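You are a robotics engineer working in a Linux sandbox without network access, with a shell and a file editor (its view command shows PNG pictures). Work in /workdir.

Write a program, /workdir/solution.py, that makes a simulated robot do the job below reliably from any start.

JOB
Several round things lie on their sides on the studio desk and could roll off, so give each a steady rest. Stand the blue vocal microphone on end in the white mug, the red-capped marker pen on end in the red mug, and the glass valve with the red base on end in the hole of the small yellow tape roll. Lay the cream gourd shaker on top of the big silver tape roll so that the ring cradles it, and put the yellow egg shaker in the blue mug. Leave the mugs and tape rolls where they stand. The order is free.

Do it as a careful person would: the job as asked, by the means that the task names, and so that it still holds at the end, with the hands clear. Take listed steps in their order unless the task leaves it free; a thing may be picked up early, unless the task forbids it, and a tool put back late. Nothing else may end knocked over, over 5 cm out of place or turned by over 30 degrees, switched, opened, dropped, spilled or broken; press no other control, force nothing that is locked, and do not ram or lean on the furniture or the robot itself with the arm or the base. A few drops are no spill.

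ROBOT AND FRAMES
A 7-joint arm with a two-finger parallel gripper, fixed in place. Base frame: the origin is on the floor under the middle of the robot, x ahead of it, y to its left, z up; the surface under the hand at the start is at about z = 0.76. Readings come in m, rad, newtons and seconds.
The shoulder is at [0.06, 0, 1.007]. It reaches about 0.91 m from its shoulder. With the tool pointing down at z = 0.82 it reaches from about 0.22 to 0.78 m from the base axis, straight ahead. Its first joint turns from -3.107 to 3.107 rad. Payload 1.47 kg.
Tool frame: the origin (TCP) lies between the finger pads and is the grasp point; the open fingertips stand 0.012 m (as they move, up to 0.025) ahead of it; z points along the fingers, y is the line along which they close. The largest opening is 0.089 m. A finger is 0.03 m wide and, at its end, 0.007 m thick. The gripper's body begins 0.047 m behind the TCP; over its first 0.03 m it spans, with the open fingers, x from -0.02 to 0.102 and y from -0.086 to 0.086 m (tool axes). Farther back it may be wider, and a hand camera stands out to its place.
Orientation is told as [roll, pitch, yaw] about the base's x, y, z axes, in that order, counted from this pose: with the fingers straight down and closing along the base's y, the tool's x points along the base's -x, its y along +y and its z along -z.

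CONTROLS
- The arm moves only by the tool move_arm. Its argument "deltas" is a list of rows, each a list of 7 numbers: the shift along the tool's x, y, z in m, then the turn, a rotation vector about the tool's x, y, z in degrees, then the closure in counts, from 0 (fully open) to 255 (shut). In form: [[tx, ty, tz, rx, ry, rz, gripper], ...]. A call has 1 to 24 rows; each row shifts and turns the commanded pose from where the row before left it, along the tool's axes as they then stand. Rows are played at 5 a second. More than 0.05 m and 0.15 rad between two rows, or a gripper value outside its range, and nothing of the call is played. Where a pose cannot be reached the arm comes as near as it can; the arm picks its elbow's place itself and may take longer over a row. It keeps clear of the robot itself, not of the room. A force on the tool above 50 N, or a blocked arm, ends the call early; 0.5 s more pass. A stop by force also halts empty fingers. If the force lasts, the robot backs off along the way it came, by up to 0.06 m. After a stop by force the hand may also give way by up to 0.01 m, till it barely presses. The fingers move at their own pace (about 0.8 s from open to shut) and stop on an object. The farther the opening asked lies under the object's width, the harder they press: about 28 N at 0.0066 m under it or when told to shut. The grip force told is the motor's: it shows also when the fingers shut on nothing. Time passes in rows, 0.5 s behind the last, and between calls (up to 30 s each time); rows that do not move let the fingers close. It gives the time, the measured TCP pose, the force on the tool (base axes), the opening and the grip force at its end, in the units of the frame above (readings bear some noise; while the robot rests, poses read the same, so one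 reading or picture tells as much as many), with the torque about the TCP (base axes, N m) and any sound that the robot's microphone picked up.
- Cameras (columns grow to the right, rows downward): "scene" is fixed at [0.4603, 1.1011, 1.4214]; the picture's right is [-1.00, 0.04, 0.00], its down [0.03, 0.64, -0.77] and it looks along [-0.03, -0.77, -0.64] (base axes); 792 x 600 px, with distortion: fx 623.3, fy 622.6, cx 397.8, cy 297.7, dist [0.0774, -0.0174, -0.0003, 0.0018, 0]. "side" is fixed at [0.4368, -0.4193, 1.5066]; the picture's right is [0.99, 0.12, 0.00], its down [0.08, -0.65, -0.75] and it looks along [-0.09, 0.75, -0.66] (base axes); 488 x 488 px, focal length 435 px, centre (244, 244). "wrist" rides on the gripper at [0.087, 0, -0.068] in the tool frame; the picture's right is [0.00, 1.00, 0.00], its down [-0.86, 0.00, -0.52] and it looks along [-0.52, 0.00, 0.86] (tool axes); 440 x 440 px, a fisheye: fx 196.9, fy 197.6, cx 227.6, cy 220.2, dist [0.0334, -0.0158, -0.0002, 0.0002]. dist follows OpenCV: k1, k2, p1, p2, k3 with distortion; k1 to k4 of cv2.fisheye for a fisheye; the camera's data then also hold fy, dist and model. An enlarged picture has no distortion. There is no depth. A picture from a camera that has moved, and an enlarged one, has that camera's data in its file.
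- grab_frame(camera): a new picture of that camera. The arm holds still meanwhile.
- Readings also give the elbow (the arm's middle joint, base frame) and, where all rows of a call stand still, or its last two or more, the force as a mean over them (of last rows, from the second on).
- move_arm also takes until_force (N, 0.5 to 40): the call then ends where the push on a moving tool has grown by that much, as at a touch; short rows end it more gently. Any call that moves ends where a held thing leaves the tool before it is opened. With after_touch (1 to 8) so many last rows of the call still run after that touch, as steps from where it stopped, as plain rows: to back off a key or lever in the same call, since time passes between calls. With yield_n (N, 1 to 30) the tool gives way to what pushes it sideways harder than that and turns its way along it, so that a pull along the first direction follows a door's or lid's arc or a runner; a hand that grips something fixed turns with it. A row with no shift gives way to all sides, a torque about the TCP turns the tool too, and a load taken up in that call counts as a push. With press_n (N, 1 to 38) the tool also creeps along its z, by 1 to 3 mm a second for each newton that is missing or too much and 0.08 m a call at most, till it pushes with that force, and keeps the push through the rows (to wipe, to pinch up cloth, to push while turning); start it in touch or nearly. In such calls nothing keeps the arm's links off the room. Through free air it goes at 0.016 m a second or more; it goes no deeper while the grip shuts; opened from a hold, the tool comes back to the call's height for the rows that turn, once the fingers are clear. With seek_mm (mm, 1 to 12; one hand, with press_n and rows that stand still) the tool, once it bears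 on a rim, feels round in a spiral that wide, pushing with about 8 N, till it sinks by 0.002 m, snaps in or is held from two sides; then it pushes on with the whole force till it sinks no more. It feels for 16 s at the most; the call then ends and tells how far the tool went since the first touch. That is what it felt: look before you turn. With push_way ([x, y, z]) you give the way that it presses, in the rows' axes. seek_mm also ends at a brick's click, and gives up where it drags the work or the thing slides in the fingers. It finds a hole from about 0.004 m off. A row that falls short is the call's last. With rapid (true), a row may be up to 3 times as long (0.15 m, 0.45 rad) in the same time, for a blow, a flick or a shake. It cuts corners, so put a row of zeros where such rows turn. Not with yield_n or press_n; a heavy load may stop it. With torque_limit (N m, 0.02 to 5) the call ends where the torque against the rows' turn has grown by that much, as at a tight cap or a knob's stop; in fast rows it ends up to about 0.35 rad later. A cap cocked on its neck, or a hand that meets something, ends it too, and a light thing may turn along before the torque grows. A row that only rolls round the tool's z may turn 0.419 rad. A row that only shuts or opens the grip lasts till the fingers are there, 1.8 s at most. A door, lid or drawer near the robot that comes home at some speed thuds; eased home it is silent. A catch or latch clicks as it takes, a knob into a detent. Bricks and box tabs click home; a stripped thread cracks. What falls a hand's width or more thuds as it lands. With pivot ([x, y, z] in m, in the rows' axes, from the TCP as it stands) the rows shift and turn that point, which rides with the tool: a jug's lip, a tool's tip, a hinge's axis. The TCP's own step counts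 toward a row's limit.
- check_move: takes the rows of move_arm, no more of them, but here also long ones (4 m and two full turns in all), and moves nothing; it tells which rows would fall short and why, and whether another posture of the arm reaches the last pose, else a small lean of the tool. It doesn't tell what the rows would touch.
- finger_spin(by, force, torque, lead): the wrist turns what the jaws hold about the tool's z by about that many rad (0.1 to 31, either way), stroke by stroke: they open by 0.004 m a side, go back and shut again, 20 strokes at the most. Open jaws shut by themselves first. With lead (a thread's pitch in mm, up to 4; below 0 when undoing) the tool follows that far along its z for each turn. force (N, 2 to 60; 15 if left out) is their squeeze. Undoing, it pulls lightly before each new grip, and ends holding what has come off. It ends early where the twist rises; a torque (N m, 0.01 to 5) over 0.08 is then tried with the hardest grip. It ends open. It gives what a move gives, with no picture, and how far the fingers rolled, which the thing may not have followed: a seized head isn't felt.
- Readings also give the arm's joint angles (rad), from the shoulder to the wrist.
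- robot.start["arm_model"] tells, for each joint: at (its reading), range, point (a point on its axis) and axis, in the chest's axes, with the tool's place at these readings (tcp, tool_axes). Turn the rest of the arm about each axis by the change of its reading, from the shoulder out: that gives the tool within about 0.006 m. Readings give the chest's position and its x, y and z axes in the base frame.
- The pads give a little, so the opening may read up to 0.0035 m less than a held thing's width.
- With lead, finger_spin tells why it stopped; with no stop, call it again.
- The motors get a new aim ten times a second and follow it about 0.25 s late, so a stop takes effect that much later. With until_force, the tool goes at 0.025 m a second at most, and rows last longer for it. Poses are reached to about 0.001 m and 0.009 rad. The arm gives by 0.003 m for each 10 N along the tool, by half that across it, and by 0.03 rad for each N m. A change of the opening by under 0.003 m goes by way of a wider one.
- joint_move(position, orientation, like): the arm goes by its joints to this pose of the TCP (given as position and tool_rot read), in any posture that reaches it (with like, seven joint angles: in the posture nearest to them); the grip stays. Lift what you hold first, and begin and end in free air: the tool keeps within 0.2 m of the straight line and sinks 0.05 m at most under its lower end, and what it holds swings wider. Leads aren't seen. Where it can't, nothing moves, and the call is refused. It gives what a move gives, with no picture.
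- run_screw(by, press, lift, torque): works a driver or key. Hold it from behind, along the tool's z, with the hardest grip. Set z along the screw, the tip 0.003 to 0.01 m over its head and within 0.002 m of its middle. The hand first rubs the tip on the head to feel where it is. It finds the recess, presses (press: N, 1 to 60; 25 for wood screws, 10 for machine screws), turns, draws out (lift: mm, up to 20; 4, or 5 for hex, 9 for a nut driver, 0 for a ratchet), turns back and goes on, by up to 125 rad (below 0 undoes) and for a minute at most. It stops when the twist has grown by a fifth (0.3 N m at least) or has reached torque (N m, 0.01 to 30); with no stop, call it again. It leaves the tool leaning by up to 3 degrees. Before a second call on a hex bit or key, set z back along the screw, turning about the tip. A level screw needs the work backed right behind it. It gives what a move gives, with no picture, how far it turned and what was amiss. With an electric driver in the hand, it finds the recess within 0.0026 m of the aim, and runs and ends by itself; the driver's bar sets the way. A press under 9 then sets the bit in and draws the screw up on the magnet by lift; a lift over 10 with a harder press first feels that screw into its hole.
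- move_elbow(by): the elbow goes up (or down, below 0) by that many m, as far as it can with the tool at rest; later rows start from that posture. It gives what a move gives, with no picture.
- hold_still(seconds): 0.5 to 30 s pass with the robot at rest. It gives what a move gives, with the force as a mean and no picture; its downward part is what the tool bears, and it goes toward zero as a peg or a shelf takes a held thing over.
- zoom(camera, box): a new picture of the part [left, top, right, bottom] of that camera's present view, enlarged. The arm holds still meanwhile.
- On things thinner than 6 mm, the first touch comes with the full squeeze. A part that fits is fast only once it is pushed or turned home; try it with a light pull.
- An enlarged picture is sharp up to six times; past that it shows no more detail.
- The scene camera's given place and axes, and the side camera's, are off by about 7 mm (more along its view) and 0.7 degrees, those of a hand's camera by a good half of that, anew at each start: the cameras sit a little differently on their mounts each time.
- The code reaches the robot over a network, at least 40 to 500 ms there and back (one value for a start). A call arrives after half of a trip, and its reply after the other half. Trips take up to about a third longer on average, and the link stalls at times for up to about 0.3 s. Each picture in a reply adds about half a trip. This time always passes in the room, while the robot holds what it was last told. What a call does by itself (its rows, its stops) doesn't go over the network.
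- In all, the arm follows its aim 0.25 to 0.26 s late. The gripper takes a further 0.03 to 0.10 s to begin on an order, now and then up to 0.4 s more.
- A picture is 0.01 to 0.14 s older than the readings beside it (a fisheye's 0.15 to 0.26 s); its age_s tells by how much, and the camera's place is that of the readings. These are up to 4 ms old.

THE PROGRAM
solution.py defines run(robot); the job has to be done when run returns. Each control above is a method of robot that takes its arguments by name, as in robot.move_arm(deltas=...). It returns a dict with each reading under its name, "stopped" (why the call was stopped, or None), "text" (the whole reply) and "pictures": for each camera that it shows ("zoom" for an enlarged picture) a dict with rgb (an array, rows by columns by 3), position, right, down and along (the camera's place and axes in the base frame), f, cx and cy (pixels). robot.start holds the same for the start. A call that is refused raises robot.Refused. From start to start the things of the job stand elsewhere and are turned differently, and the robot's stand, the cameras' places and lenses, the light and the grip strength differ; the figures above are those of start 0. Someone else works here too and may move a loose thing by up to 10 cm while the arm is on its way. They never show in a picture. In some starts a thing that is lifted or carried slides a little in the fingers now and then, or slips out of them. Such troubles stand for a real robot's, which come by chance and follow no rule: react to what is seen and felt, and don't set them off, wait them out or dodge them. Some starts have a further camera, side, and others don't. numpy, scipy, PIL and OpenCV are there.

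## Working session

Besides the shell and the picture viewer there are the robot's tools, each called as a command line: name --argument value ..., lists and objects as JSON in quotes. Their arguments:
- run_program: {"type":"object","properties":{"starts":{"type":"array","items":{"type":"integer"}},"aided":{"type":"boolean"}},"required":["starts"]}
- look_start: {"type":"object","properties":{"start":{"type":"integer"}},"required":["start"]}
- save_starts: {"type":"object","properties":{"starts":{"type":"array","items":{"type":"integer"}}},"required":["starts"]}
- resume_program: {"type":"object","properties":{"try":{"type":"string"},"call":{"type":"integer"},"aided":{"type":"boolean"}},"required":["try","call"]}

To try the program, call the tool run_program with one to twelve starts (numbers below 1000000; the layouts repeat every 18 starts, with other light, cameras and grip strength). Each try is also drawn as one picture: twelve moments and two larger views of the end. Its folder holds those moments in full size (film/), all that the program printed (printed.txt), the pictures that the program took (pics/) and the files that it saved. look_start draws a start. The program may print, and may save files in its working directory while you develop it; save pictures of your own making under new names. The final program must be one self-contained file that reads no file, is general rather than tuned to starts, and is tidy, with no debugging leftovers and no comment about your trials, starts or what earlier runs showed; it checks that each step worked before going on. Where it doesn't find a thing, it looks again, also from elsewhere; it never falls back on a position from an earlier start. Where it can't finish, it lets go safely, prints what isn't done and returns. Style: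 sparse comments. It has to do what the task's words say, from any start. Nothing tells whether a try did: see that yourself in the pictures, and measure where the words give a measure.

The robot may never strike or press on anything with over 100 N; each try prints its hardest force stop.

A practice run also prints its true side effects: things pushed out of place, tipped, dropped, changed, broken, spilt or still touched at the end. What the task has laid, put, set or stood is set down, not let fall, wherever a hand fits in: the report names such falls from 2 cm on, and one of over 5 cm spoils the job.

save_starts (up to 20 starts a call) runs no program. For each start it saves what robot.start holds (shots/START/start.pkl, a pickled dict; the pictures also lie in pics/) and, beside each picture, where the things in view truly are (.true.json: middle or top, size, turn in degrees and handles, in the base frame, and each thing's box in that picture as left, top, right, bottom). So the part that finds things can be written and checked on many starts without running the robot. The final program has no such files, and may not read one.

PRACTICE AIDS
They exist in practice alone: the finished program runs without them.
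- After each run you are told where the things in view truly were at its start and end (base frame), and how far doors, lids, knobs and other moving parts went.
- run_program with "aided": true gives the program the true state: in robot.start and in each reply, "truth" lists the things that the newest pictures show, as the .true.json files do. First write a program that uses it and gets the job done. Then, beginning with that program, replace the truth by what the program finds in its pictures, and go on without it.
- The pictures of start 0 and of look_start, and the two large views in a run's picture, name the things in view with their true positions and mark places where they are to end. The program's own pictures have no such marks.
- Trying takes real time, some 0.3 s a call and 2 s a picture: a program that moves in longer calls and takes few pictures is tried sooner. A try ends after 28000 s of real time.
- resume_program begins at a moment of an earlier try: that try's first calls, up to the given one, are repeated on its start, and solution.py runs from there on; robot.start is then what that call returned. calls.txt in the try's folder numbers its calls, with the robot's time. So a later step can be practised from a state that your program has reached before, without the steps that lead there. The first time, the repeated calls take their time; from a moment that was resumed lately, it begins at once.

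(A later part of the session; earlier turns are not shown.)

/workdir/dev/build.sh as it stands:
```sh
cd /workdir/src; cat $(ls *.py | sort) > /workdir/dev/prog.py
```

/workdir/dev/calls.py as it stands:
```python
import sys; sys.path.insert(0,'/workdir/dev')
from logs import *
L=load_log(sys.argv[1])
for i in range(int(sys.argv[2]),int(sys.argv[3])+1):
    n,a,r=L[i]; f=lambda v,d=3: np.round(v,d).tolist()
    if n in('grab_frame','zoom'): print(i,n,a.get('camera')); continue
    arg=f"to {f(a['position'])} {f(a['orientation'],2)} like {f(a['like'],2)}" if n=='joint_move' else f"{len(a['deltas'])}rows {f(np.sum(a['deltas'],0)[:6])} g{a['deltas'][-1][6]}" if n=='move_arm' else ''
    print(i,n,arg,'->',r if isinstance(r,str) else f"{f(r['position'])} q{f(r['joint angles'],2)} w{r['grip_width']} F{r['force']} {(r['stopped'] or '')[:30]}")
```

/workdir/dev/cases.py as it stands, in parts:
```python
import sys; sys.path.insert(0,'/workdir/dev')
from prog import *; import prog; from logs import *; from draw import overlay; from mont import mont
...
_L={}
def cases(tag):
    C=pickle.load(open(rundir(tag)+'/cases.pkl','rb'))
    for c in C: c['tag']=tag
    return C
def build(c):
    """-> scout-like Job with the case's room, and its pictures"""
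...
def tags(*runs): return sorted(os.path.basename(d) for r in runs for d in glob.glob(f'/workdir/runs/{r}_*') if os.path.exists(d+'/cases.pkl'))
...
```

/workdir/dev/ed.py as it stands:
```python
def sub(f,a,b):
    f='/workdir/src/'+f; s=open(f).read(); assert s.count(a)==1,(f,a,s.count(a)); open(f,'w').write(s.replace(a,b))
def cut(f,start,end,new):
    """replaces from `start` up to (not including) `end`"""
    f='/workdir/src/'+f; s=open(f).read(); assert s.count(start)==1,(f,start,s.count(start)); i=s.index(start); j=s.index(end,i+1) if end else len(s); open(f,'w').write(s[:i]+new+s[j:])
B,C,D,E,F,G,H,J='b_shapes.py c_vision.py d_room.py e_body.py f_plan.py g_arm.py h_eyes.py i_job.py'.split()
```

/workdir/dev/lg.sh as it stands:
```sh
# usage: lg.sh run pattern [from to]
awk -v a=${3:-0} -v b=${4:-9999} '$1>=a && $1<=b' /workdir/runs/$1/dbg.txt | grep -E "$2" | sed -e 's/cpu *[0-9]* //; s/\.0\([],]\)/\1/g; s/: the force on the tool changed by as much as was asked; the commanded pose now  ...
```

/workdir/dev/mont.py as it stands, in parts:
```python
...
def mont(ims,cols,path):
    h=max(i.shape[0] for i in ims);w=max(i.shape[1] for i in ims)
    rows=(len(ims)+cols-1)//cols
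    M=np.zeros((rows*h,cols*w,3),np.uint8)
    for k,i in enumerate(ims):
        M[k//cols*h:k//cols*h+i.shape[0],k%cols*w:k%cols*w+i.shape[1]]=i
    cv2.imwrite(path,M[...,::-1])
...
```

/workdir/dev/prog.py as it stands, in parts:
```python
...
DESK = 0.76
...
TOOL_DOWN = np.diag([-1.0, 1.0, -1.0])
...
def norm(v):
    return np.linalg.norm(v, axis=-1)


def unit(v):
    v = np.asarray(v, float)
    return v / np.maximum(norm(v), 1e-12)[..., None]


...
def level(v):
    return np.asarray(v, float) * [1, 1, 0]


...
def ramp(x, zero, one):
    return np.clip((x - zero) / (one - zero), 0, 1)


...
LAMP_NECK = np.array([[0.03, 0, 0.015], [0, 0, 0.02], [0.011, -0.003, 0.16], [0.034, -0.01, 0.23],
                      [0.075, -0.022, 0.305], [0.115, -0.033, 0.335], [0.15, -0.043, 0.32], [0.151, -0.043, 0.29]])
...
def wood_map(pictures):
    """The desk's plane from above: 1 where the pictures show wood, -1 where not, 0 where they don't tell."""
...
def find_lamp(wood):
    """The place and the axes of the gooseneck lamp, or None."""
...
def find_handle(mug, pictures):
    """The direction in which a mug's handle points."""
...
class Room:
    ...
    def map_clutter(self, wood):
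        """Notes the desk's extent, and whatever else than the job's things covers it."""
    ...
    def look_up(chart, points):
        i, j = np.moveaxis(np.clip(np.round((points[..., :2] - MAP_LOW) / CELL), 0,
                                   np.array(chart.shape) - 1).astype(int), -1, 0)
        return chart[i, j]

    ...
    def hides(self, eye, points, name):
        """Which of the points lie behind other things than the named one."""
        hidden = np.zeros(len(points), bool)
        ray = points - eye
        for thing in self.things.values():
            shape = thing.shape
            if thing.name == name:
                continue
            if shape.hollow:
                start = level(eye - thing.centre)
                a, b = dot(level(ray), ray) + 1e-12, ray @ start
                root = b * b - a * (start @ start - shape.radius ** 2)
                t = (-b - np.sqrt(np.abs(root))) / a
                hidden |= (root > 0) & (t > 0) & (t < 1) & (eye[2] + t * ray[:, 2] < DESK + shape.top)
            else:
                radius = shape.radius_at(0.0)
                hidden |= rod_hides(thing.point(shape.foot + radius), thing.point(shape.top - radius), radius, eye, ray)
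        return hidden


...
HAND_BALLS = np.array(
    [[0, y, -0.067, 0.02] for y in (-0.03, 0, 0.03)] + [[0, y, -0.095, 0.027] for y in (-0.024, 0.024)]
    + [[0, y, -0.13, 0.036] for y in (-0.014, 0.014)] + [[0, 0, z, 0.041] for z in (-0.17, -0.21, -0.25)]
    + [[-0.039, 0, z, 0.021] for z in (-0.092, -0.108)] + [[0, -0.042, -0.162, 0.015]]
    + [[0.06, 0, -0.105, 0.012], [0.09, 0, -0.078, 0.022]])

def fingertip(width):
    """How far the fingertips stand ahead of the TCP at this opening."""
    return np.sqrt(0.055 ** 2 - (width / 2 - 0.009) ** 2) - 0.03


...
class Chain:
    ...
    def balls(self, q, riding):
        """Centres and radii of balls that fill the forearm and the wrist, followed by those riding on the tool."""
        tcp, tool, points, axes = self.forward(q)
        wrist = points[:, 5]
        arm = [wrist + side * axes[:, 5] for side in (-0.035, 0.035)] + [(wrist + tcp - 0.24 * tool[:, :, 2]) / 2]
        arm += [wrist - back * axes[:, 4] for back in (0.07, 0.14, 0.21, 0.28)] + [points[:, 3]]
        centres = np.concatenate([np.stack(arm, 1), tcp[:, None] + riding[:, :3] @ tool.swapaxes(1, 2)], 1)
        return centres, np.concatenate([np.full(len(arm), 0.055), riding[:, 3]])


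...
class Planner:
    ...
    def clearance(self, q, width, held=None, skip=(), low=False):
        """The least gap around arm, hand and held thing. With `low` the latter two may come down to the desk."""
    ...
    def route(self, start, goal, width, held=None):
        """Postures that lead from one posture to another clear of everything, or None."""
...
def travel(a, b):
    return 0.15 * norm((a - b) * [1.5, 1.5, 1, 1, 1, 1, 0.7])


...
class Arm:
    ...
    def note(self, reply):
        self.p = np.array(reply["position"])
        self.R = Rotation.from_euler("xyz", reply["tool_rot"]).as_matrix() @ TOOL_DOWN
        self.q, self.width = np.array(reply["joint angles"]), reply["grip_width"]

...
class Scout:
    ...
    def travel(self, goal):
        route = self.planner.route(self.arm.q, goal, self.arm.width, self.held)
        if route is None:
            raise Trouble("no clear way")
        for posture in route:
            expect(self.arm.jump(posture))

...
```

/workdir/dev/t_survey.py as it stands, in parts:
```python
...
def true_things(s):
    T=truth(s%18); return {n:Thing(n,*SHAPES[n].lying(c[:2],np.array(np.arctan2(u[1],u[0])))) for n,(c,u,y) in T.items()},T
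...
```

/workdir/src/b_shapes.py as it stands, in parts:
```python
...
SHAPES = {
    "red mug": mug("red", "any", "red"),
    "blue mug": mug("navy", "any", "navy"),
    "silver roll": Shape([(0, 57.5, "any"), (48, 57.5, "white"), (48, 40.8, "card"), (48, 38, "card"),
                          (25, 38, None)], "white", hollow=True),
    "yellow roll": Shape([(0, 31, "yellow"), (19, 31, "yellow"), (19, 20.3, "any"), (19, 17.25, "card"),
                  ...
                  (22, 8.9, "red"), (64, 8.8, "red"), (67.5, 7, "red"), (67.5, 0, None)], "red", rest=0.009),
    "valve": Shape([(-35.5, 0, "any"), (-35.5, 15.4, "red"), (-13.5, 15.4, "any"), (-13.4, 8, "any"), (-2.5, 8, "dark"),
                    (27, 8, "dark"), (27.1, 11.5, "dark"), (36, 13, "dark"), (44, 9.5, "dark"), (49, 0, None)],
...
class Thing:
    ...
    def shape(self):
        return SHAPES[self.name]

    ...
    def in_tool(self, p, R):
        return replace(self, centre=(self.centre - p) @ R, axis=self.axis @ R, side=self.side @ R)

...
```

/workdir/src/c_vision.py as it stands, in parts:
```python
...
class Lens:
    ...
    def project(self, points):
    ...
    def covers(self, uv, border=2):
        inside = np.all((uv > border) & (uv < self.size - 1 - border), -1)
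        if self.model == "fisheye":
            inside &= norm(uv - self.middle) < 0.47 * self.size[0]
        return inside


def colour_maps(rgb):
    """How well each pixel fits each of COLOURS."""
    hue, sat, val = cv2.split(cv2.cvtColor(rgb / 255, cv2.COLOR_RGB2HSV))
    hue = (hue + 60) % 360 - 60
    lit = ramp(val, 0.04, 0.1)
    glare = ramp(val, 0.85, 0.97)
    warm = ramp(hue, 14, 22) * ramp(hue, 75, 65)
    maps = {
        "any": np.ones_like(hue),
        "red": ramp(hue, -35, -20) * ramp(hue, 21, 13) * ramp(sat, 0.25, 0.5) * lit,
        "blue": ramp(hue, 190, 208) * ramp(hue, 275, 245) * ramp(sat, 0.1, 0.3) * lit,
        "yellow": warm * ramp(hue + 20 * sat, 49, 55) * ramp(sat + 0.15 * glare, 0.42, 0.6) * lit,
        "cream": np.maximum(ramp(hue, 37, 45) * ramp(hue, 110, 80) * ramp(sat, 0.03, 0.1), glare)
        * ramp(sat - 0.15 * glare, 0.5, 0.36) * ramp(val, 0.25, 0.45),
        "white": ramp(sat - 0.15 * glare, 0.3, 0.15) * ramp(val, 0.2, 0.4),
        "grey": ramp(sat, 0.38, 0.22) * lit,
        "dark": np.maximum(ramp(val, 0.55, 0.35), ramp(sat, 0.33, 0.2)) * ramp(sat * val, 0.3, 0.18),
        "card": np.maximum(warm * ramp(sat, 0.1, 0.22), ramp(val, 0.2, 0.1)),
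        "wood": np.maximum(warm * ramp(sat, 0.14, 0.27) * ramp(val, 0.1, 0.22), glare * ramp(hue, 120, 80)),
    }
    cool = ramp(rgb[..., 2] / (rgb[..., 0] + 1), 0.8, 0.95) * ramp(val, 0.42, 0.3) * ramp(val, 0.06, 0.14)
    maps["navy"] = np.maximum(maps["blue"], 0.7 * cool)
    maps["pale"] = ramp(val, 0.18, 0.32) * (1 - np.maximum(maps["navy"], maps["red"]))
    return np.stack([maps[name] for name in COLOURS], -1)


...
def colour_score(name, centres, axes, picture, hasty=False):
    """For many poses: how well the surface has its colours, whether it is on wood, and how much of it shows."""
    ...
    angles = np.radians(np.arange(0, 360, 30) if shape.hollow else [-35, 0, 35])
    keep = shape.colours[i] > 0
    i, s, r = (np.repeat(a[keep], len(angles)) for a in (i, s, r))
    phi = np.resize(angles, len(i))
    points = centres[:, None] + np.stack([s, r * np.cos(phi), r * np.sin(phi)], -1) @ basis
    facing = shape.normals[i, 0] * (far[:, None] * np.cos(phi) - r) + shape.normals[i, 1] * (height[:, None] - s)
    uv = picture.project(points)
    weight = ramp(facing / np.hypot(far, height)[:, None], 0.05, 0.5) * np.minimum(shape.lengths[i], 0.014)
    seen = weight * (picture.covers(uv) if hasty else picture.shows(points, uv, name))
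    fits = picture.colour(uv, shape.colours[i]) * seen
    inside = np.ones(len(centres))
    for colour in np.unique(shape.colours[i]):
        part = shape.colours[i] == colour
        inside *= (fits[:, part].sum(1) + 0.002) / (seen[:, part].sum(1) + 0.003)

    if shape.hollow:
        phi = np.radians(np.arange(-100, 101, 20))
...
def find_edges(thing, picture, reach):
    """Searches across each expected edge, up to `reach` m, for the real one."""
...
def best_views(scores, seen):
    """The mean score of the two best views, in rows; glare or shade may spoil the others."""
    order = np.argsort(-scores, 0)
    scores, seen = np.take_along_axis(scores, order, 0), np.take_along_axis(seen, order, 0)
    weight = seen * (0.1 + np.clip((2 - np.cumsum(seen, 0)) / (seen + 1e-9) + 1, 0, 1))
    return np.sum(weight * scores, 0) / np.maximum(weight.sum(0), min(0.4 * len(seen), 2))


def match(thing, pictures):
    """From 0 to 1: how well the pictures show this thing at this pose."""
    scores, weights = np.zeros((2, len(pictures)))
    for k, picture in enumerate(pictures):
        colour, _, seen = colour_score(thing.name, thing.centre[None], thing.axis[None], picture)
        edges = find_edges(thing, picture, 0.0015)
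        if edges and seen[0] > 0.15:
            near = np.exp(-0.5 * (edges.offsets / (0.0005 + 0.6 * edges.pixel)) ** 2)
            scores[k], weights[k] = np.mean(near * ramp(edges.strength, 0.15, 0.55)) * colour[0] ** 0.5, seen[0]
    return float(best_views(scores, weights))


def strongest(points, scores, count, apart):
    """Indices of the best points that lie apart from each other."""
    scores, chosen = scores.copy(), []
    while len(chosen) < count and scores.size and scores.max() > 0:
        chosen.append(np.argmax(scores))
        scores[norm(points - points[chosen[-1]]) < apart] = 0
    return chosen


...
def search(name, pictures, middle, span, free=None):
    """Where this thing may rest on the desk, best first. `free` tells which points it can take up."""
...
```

View /workdir/v/a.png

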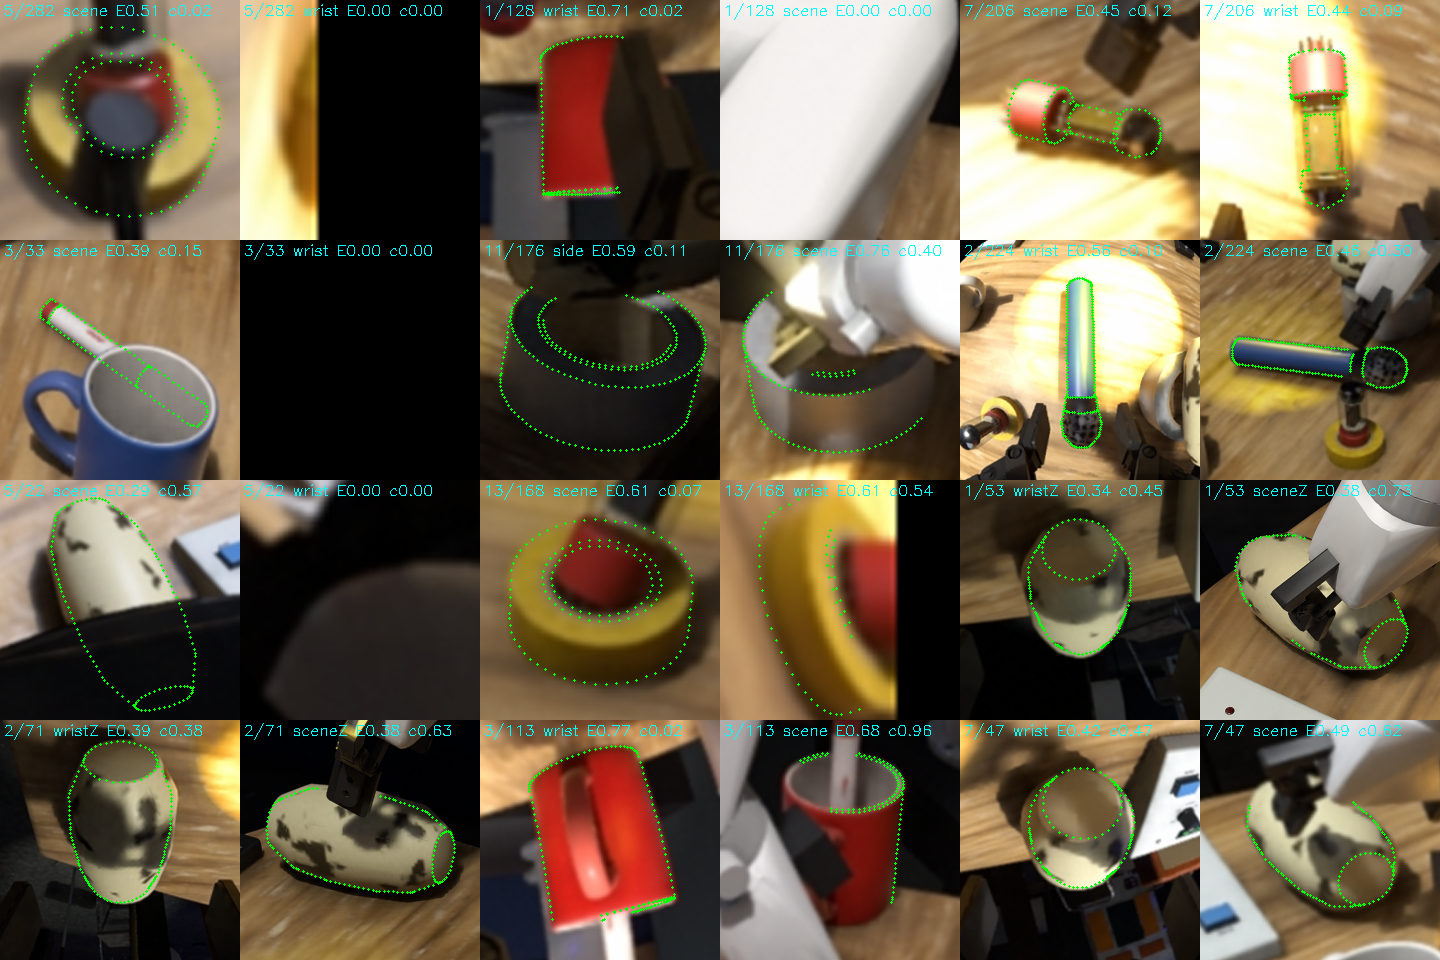

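```bash
cd /workdir; export OPENBLAS_NUM_THREADS=1; python - <<'X'
import sys; sys.path.insert(0,'dev')
from ed import *
sub(D,'''                t = (-b - np.sqrt(np.abs(root))) / a
                hidden |= (root > 0) & (t > 0) & (t < 1) & (eye[2] + t * ray[:, 2] < DESK + shape.top)
''','''                for t in ((-b - np.sqrt(np.abs(root))) / a, (-b + np.sqrt(np.abs(root))) / a):
                    hidden |= (root > 0) & (t > 0) & (t < 1) & (eye[2] + t * ray[:, 2] < DESK + shape.top)
''')
sub(C,'''    seen = weight * (picture.covers(uv) if hasty''','''    weight *= (shape.normals[i, 0] > -0.9) | (
        (shape.top - s) * far[:, None] < -2 * shape.bore * np.cos(phi) * (height[:, None] - shape.top))
    seen = weight * (picture.covers(uv) if hasty''')
sub(C,'''ramp(hue, 21, 13) * ramp(sat, 0.25, 0.5) * lit,''','''ramp(hue - 6 * glare, 21, 13) * ramp(sat + 0.15 * glare, 0.25, 0.5) * lit,''')
sub(C,'''ramp(sat, 0.1, 0.3) * lit,''','''ramp(sat + 0.15 * glare, 0.1, 0.3) * lit,''')
sub(C,'''ramp(sat - 0.15 * glare, 0.5, 0.36) * ramp(val, 0.25, 0.45),''','''ramp(sat - 0.15 * glare, 0.5, 0.36) * ramp(val, 0.12, 0.3),''')
sub(B,'(-2.5, 8, "dark"),','(-2.5, 8, "any"),')
sub(B,'(-13.4, 8, "any"), (-2.5, 8, "any"),','(-13.4, 8, "any"),')
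cut(C,'def match(','def strongest','''def match(thing, pictures):
    """From 0 to 1: how well the pictures show this thing at this pose."""
    slack = 0.0014 if thing.name == "gourd" else 0.0005
    scores, seen = np.zeros((2, len(pictures)))
    for k, picture in enumerate(pictures):
        colour, _, share = colour_score(thing.name, thing.centre[None], thing.axis[None], picture)
        edges = share[0] > 0.15 and find_edges(thing, picture, slack + 0.001)
        if edges:
            near = np.exp(-0.5 * (edges.offsets / (slack + 0.6 * edges.pixel)) ** 2)
            scores[k], seen[k] = np.mean(near * ramp(edges.strength, 0.15, 0.55)) * colour[0] ** 0.35, share[0]
    return float(0.6 * best_views(scores, seen) + 0.4 * np.max(scores * ramp(seen, 0.1, 0.6), initial=0))


''')
X
sh dev/build.sh; cat > dev/t_global.py <<'E'
import sys,time; sys.path.insert(0,'/workdir/dev')
from cases import *
from t_survey import true_things
for tag in sys.argv[1:]:
    TT,T=true_things(int(tag.split('start')[1])); c=[c for c in cases(tag) if c['name']=='egg'][0]; job,pics=build(c)
    job.room.things=dict(TT); job.room.map_clutter(wood_map(pics)); out=[]; t0=time.time()
    for n in SHAPES:
        job.room.things={k:v for k,v in TT.items() if list(SHAPES).index(k)<list(SHAPES).index(n)}
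        def free(C,ex=0):
            ok=job.room.look_up(job.room.inland,C)>0
            return ok&(norm(level(C-TT[n].centre))>ex)
        f=search(n,pics,np.zeros(3),1.05,free)
        g=[t for t in search(n,pics,np.zeros(3),1.05,lambda C:free(C,SHAPES[n].radius+(0 if SHAPES[n].hollow else SHAPES[n].top)+.01)) if norm(t.centre-TT[n].centre)>.04]
        near=g and min(TT,key=lambda k:norm(TT[k].centre-g[0].centre))
        out.append(f"{n[:4]} {f[0].score if f else 0:.2f}/{1000*norm(f[0].centre-TT[n].centre) if f else 0:.0f} x{g[0].score if g else 0:.2f}"+(f"({near[:4]})" if g and g[0].score>.28 and norm(TT[near].centre-g[0].centre)<.06 else ''))
    print(tag[9:],' '.join(out),f'{time.time()-t0:.0f}s',flush=True)
E
(python dev/t_global.py 014_start0 015_start2 015_start3 015_start11 & python dev/t_global.py 014_start1 015_start5 015_start7 015_start13; wait)
```

```text
1 red  0.60/2 x0.11 blue 0.50/2 x0.17 silv 0.69/0 x0.18 yell 0.49/1 x0.23 whit 0.71/1 x0.26 micr 0.72/3 x0.24 gour 0.69/1 x0.35 egg 0.93/0 x0.37(yell) pen 0.82/1 x0.24 valv 0.70/1 x0.33(red ) 69s
0 red  0.62/1 x0.10 blue 0.63/2 x0.17 silv 0.66/0 x0.19 yell 0.75/0 x0.28(egg) whit 0.66/2 x0.20 micr 0.79/3 x0.27 gour 0.69/2 x0.41 egg 0.84/2 x0.35(yell) pen 0.76/0 x0.26 valv 0.66/1 x0.35(red ) 73s
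5 red  0.65/1 x0.08 blue 0.53/1 x0.20 silv 0.59/2 x0.14 yell 0.50/2 x0.23 whit 0.68/2 x0.34 micr 0.80/1 x0.23 gour 0.59/4 x0.33 egg 0.95/1 x0.42(yell) pen 0.83/2 x0.22 valv 0.68/1 x0.35(red ) 69s
2 red  0.61/4 x0.11 blue 0.55/3 x0.23 silv 0.77/1 x0.19 yell 0.81/1 x0.29(egg) whit 0.69/0 x0.35 micr 0.70/3 x0.12 gour 0.76/2 x0.44 egg 0.90/2 x0.41(yell) pen 0.76/2 x0.22 valv 0.59/2 x0.35(pen) 69s
7 red  0.66/4 x0.11 blue 0.62/3 x0.14 silv 0.70/1 x0.19 yell 0.79/1 x0.26 whit 0.71/1 x0.21 micr 0.79/3 x0.16 gour 0.69/1 x0.39 egg 0.89/1 x0.35(yell) pen 0.79/2 x0.36 valv 0.69/1 x0.45(red ) 75s
3 red  0.65/2 x0.19 blue 0.60/5 x0.18 silv 0.70/1 x0.22 yell 0.65/0 x0.28 whit 0.63/1 x0.29(gour) micr 0.71/3 x0.30 gour 0.55/5 x0.38 egg 0.73/3 x0.34(yell) pen 0.63/2 x0.37 valv 0.66/1 x0.41(pen) 80s
13 red  0.67/2 x0.17 blue 0.59/2 x0.30 silv 0.73/0 x0.18 yell 0.81/1 x0.35(egg) whit 0.63/3 x0.27 micr 0.74/5 x0.12 gour 0.59/6 x0.31 egg 0.87/3 x0.38(yell) pen 0.78/3 x0.13 valv 0.62/2 x0.29 77s
11 red  0.64/1 x0.13 blue 0.56/2 x0.25 silv 0.75/1 x0.15 yell 0.81/1 x0.27 whit 0.72/0 x0.29 micr 0.73/1 x0.22 gour 0.73/3 x0.28 egg 0.88/2 x0.39(yell) pen 0.84/4 x0.23 valv 0.63/1 x0.41(red ) 75s
```

```bash
cd /workdir; export OPENBLAS_NUM_THREADS=1; cat >> dev/cases.py <<'E'
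def state(tag,call):
    """A Job as it stood at this call (room from the last case before it)."""
    C=cases(tag); c0=[c for c in C if c['call']==10][-1]; job,pics=build(c0); wood=wood_map(pics)
    job.room.lamp=find_lamp(wood); job.room.map_clutter(wood)
    job.room.handles={n:find_handle(t,pics) for n,t in job.room.things.items() if 'mug' in n}
    c=[c for c in C if c['call']<=call][-1]; job.room.things={t[0]:Thing(*t) for t in c['things']}; job.held=c['held'] and Thing(*c['held']); job.done=c['done']
    L=_L[tag]; job.arm.note(next(x[2] for x in L[call::-1] if isinstance(x[2],dict) and 'grip_width' in x[2]))
    return job,L
E
sh dev/lg.sh 015_start7 . 128 138; python dev/calls.py 015_start7 127 138; python - <<'E'
import sys,time; sys.path.insert(0,'dev')
from cases import *
for tag,call,n in [('015_start7',129,'valve'),('015_start7',135,'valve'),('015_start11',55,'gourd')]:
    job,L=state(tag,call)
    if job.held is None:
        r=L[call-1][2]; h=job.room.things[n].in_tool(np.array(r['position']),Rotation.from_euler('xyz',r['tool_rot']).as_matrix()@TOOL_DOWN); job.held=replace(h,centre=h.centre*[1,0,1],axis=unit(h.axis*[1,0,1]))
    pl,arm=job.planner,job.arm
    print(tag,call,'gap now',pl.clearance(arm.q[None],arm.width,job.held,[n]),np.round(arm.q,2))
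    for d in (pl.placings,pl.layings):
        for least in (0.003,-0.003):
            ends=sorted(d(job.held,arm.width,least),key=lambda e:e.cost+2*travel(arm.q,e.q))
            print('  ',d.__name__,least,len(ends),[(round(e.cost,1),round(1000*norm(e.outer-arm.p))) for e in ends[:4]], ends and pl.route(arm.q,ends[0].q,arm.width,job.held) is not None)
E
```

```text
129  302.8s picked valve w29.5 [-17.8,0,17.9]
129  302.8s carry TROUBLE no way to put the valve down
132  315.8s carry layings cost1.4 tilt16 to go [-0,-1,0] w29.5 [0.3,0.5,-0,1.7,-0.2,1.1,-2.4]
135  317.0s gauge valve 0.38 [0.4,0.32] moved [21.9,-0.5,-1.4] 47.5deg err[-17,7,2] yaw 142/158 elev 45/tilt1 z[0.809,0.841] w29.5
135  317.0s carry TROUBLE no way to put the valve down
136  324.3s   stopped: stopped in row 19 [0.5,0.3,0.3]
138  330.1s freed
127 move_arm 14rows [0.001, 0.0, 0.07, 0.014, -0.002, -0.008] g97 -> [0.405, 0.326, 0.793] q[0.82, 0.38, 0.03, 2.08, -0.34, 0.85, -2.39] w0.0549 F[0.2, 0.0, 0.3] 
128 move_arm 1rows [0, 0, 0, 0, 0, 0] g254 -> [0.405, 0.326, 0.793] q[0.82, 0.38, 0.02, 2.08, -0.34, 0.85, -2.39] w0.0295 F[-0.6, 0.3, -0.6] 
129 move_arm 3rows [0.0, -0.004, -0.03, 0.014, -0.002, -0.008] g254 -> [0.404, 0.33, 0.823] q[0.82, 0.32, 0.04, 2.06, -0.32, 0.93, -2.41] w0.0295 F[0.2, 0.0, -1.0] 
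130 hold_still  -> [0.404, 0.33, 0.822] q[0.82, 0.32, 0.04, 2.06, -0.32, 0.92, -2.41] w0.0295 F[0.6, 0.0, -0.3] 
131 joint_move to [0.564, 0.273, 0.864] [-0.28, -0.0, -0.02] like [0.56, 0.57, 0.03, 1.54, -0.26, 1.2, -2.42] -> [0.563, 0.274, 0.864] q[0.56, 0.57, 0.04, 1.55, -0.27, 1.2, -2.41] w0.0295 F[0.5, -0.6, -0.8] 
132 joint_move to [0.605, 0.091, 0.843] [-0.28, 0.0, -0.38] like [0.25, 0.53, -0.0, 1.66, -0.25, 1.12, -2.38] -> [0.606, 0.092, 0.842] q[0.24, 0.53, 0.02, 1.66, -0.26, 1.12, -2.38] w0.0295 F[0.4, 0.2, -0.2] 
133 hold_still  -> [0.606, 0.092, 0.843] q[0.24, 0.53, 0.02, 1.66, -0.26, 1.12, -2.37] w0.0295 F[0.0, -0.2, -0.7] 
134 grab_frame wrist
135 zoom scene
136 move_arm 24rows [0.0, 0.02, 0.068, 0.0, 0.0, 0.0] g254 -> [0.605, 0.092, 0.793] q[0.23, 0.61, 0.02, 1.7, -0.28, 1.02, -2.35] w0.0295 F[0.5, 0.3, 0.3] stopped in row 19: the force o
137 move_arm 1rows [0, 0, 0, 0, 0, 0] g112 -> [0.605, 0.091, 0.793] q[0.23, 0.61, 0.02, 1.7, -0.28, 1.02, -2.35] w0.0496 F[-0.5, 0.8, 0.2] 
138 move_arm 16rows [-0.0, -0.014, -0.078, 0.0, 0.0, 0.0] g112 -> [0.608, 0.098, 0.872] q[0.23, 0.51, 0.04, 1.61, -0.26, 1.2, -2.38] w0.0496 F[-0.8, 0.7, -0.1] 
015_start7 129 gap now [0.02876707] [ 0.82  0.32  0.04  2.06 -0.32  0.93 -2.41]
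   placings 0.003 0 [] []
   placings -0.003 1 [(np.float64(2.8), 176)] True
   layings 0.003 90 [(np.float64(1.4), 313), (np.float64(1.7), 319), (np.float64(1.8), 270), (np.float64(2.2), 28)] True
   layings -0.003 102 [(np.float64(1.4), 313), (np.float64(1.7), 319), (np.float64(1.8), 270), (np.float64(2.2), 28)] True
015_start7 135 gap now [0.01688874] [ 0.24  0.53  0.02  1.66 -0.26  1.12 -2.37]
   placings 0.003 6 [(np.float64(0.7), 215), (np.float64(0.7), 216), (np.float64(0.7), 213), (np.float64(0.7), 218)] True
   placings -0.003 13 [(np.float64(0.7), 215), (np.float64(0.7), 216), (np.float64(0.7), 213), (np.float64(0.7), 218)] True
   layings 0.003 0 [] []
   layings -0.003 0 [] []
015_start11 55 gap now [-0.00220691] [ 0.36  0.71 -0.27  2.02  0.11 -0.42 -0.01]
   placings 0.003 0 [] []
   placings -0.003 15 [(np.float64(2.6), 276), (np.float64(2.6), 270), (np.float64(2.6), 281), (np.float64(2.6), 265)] False
   layings 0.003 3 [(np.float64(3.3), 335), (np.float64(4.5), 399), (np.float64(6.1), 331)] False
   layings -0.003 3 [(np.float64(3.3), 335), (np.float64(4.5), 399), (np.float64(6.1), 331)] False
```

```bash
cd /workdir; export OPENBLAS_NUM_THREADS=1; python - <<'E'
import sys,time; sys.path.insert(0,'dev')
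from cases import *
ims=[]
for tag in tags('014','015'):
    job,L=state(tag,10)
    sw=[t for x in L if isinstance(x[2],dict) for t in x[2].get('truth') or [] if 'lamp switch' in t['name']]
    print(tag,np.round(np.degrees(np.arctan2(job.room.lamp[1][1,0],job.room.lamp[1][0,0])),1), sw and (np.round(1000*(np.array(sw[0]['centre'])-job.room.lamp[0])@job.room.lamp[1]),sw[0]['axis']))
for tag,call in [('015_start11',51),('015_start5',40),('015_start11',159),('014_start1',63)]:
    job,L=state(tag,call); c=[c for c in cases(tag) if c['call']<=call and c['kind']=='find'][-1]; _,pics=build(c); p=pics[1]; q=c['pics'][1][6]
    k=2; im=cv2.resize((255*(p.rgb/255)**0.6).astype(np.uint8),None,fx=k,fy=k)
    C,r=job.arm.chain.balls(q[None],HAND_BALLS); 
    def ball(c_,r_,col): cv2.circle(im,tuple(np.round(k*p.project(c_)).astype(int)),int(k*p.focal[0]*r_/((c_-p.position)@p.told_axes[2])),col,1)
    for c_,r_ in zip(C[0],r): ball(c_,r_,(0,255,0))
    for c_ in LAMP_NECK: ball(job.room.lamp[0]+job.room.lamp[1]@c_,0.006,(255,0,255))
    u=np.clip(np.round(k*p.project((C[0][0]+C[0][5]+job.room.lamp[0])/3)).astype(int),[390,330],[k*792-390,k*600-330]); ims.append(im[u[1]-330:u[1]+330,u[0]-390:u[0]+390])
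mont(ims,2,'v/a.png')
E
```

```text
014_start0 134.2 (array([16., -5., 29.]), [0.71, 0.71, 0.0])
014_start1 134.2 (array([15., -5., 29.]), [0.71, 0.71, 0.0])
015_start11 134.2 (array([16., -5., 29.]), [0.71, 0.71, 0.0])
015_start13 134.2 (array([22., -5., 29.]), [0.71, 0.71, 0.0])
015_start2 90.0 (array([21., -5., 29.]), [1.0, 0.0, 0.0])
015_start3 134.2 (array([15., -5., 29.]), [0.71, 0.71, 0.0])
015_start5 90.0 []
015_start7 134.2 (array([ 8., -5., 29.]), [0.71, 0.71, 0.0])
```

View /workdir/v/a.png

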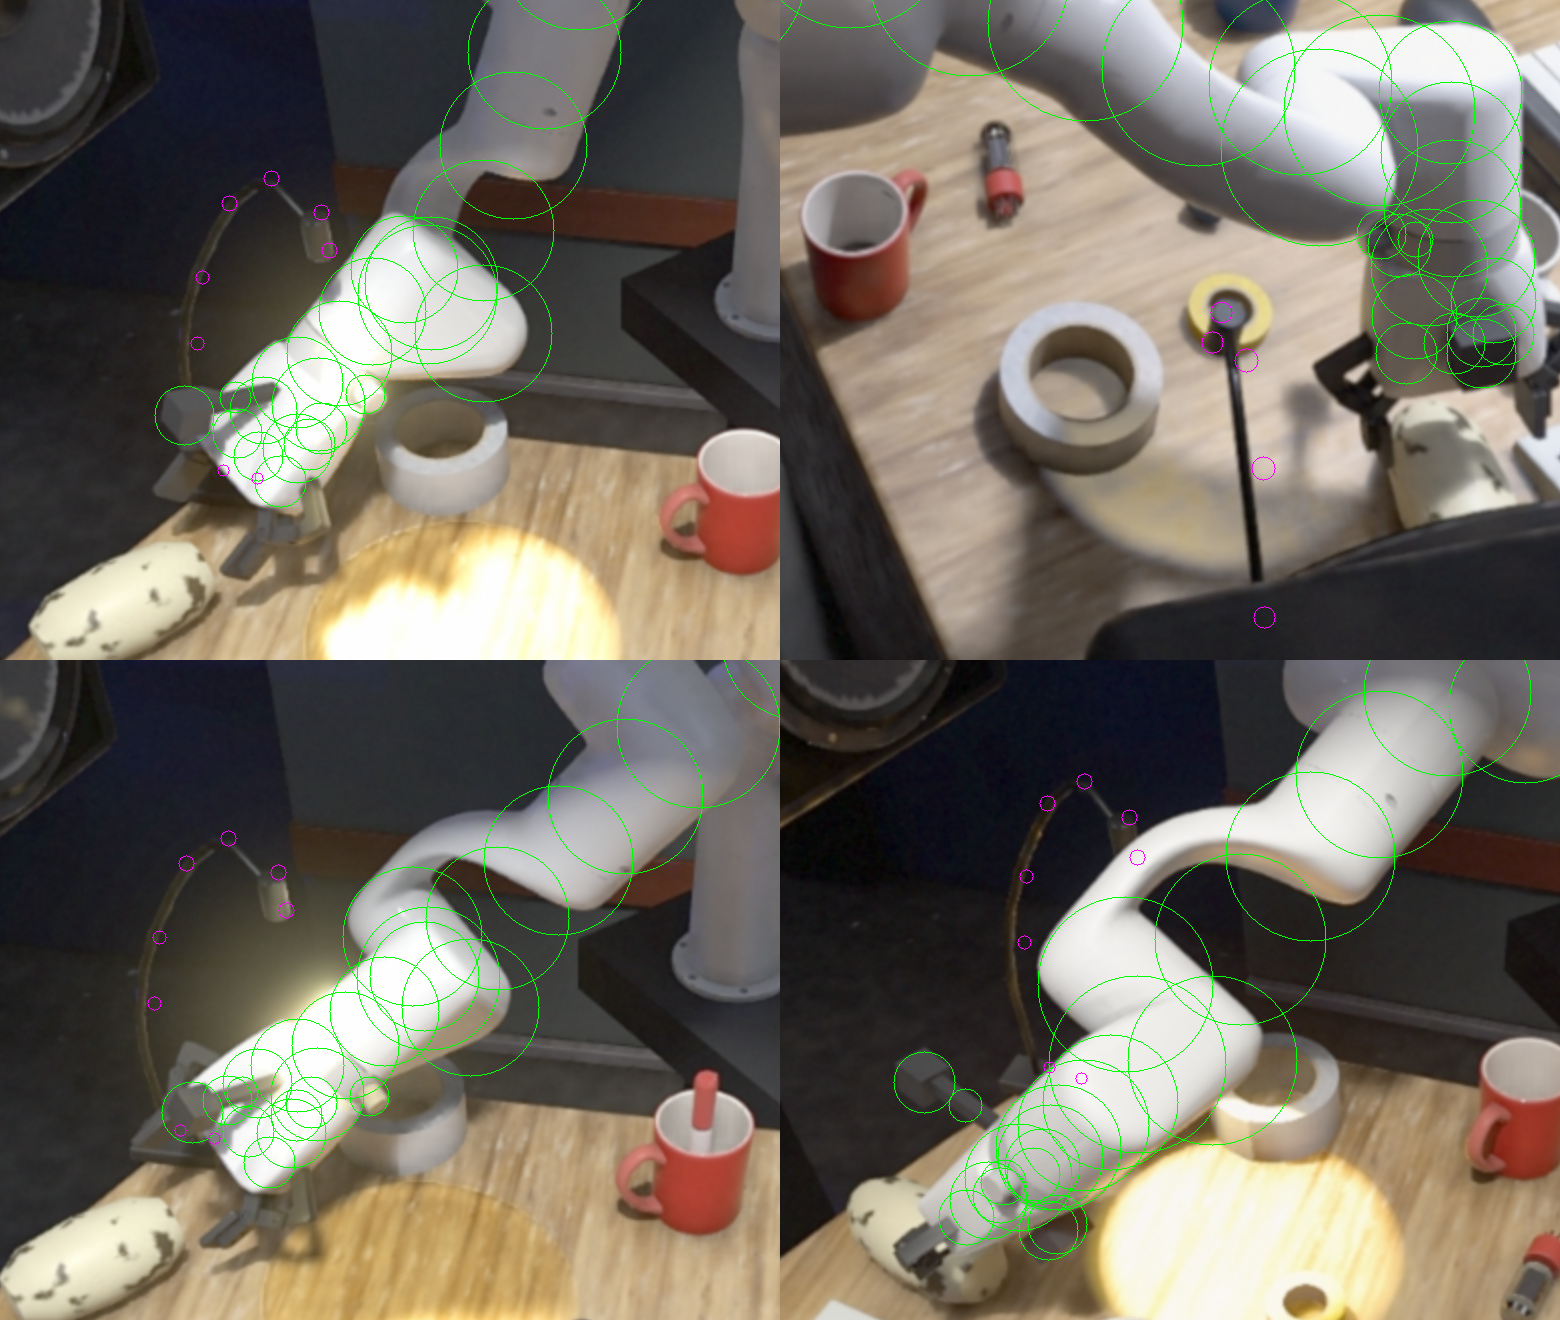

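```bash
cd /workdir; export OPENBLAS_NUM_THREADS=1; python - <<'X'
import sys; sys.path.insert(0,'dev')
from ed import *
cut(E,'        wrist = points[:, 5]\n',None,'''        wrist = points[:, 5, None]
        forearm = wrist + FOREARM_BALLS[:, :2] @ axes[:, 4:6]
        knuckle = (wrist + tcp[:, None] - 0.255 * tool[:, None, :, 2]) / 2
        centres = np.concatenate([forearm, knuckle, points[:, 3, None],
                                  tcp[:, None] + riding[:, :3] @ tool.swapaxes(1, 2)], 1)
        return centres, np.concatenate([FOREARM_BALLS[:, 2], [0.042, 0.06], riding[:, 3]])


''')
sub(E,'''

def fingertip(''','''# Along the forearm from the wrist, along the wrist's hinge, and radius.
FOREARM_BALLS = np.array([[0, 0, 0.043], [0, -0.046, 0.043], [-0.055, -0.062, 0.031], [-0.1, -0.048, 0.031],
                          [-0.145, -0.008, 0.047], [-0.19, 0, 0.046], [-0.24, 0, 0.046], [-0.29, 0, 0.05]])


def fingertip(''')
X
sh dev/build.sh; cat > /tmp/armv.py <<'E'
import sys,time; sys.path.insert(0,'/workdir/dev')
from cases import *
ims=[]
for tag,call,j in [('015_start5',40,1),('015_start11',159,1),('014_start1',63,1),('014_start0',149,1),('015_start13',51,1),('015_start5',152,None)]:
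    C=cases(tag); c=[c for c in C if c['call']<=(call if j else 156) and c['kind']=='find'][-1]; job,pics=build(c); j=j or 0; p=pics[j]; q=c['pics'][j][6]
    C,r=job.arm.chain.balls(q[None],HAND_BALLS)
    k=520/(p.focal[0]*0.42/norm(C[0][0]-p.position)); im=cv2.resize((255*(p.rgb/255)**0.6).astype(np.uint8),None,fx=k,fy=k)
    def ball(c_,r_,col): cv2.circle(im,tuple(np.round(k*p.project(c_)).astype(int)),int(k*p.focal[0]*r_/((c_-p.position)@p.told_axes[2])),col,1)
    for c_,r_ in zip(C[0],r): ball(c_,r_,(0,200,0))
    u=np.round(k*p.project(C[0][0])).astype(int); im=cv2.copyMakeBorder(im,400,400,400,400,0); ims.append(im[u[1]+140:u[1]+660,u[0]+140:u[0]+660])
mont(ims,3,'/workdir/v/a.png')
E
python /tmp/armv.py
```

```text
(no output)
```

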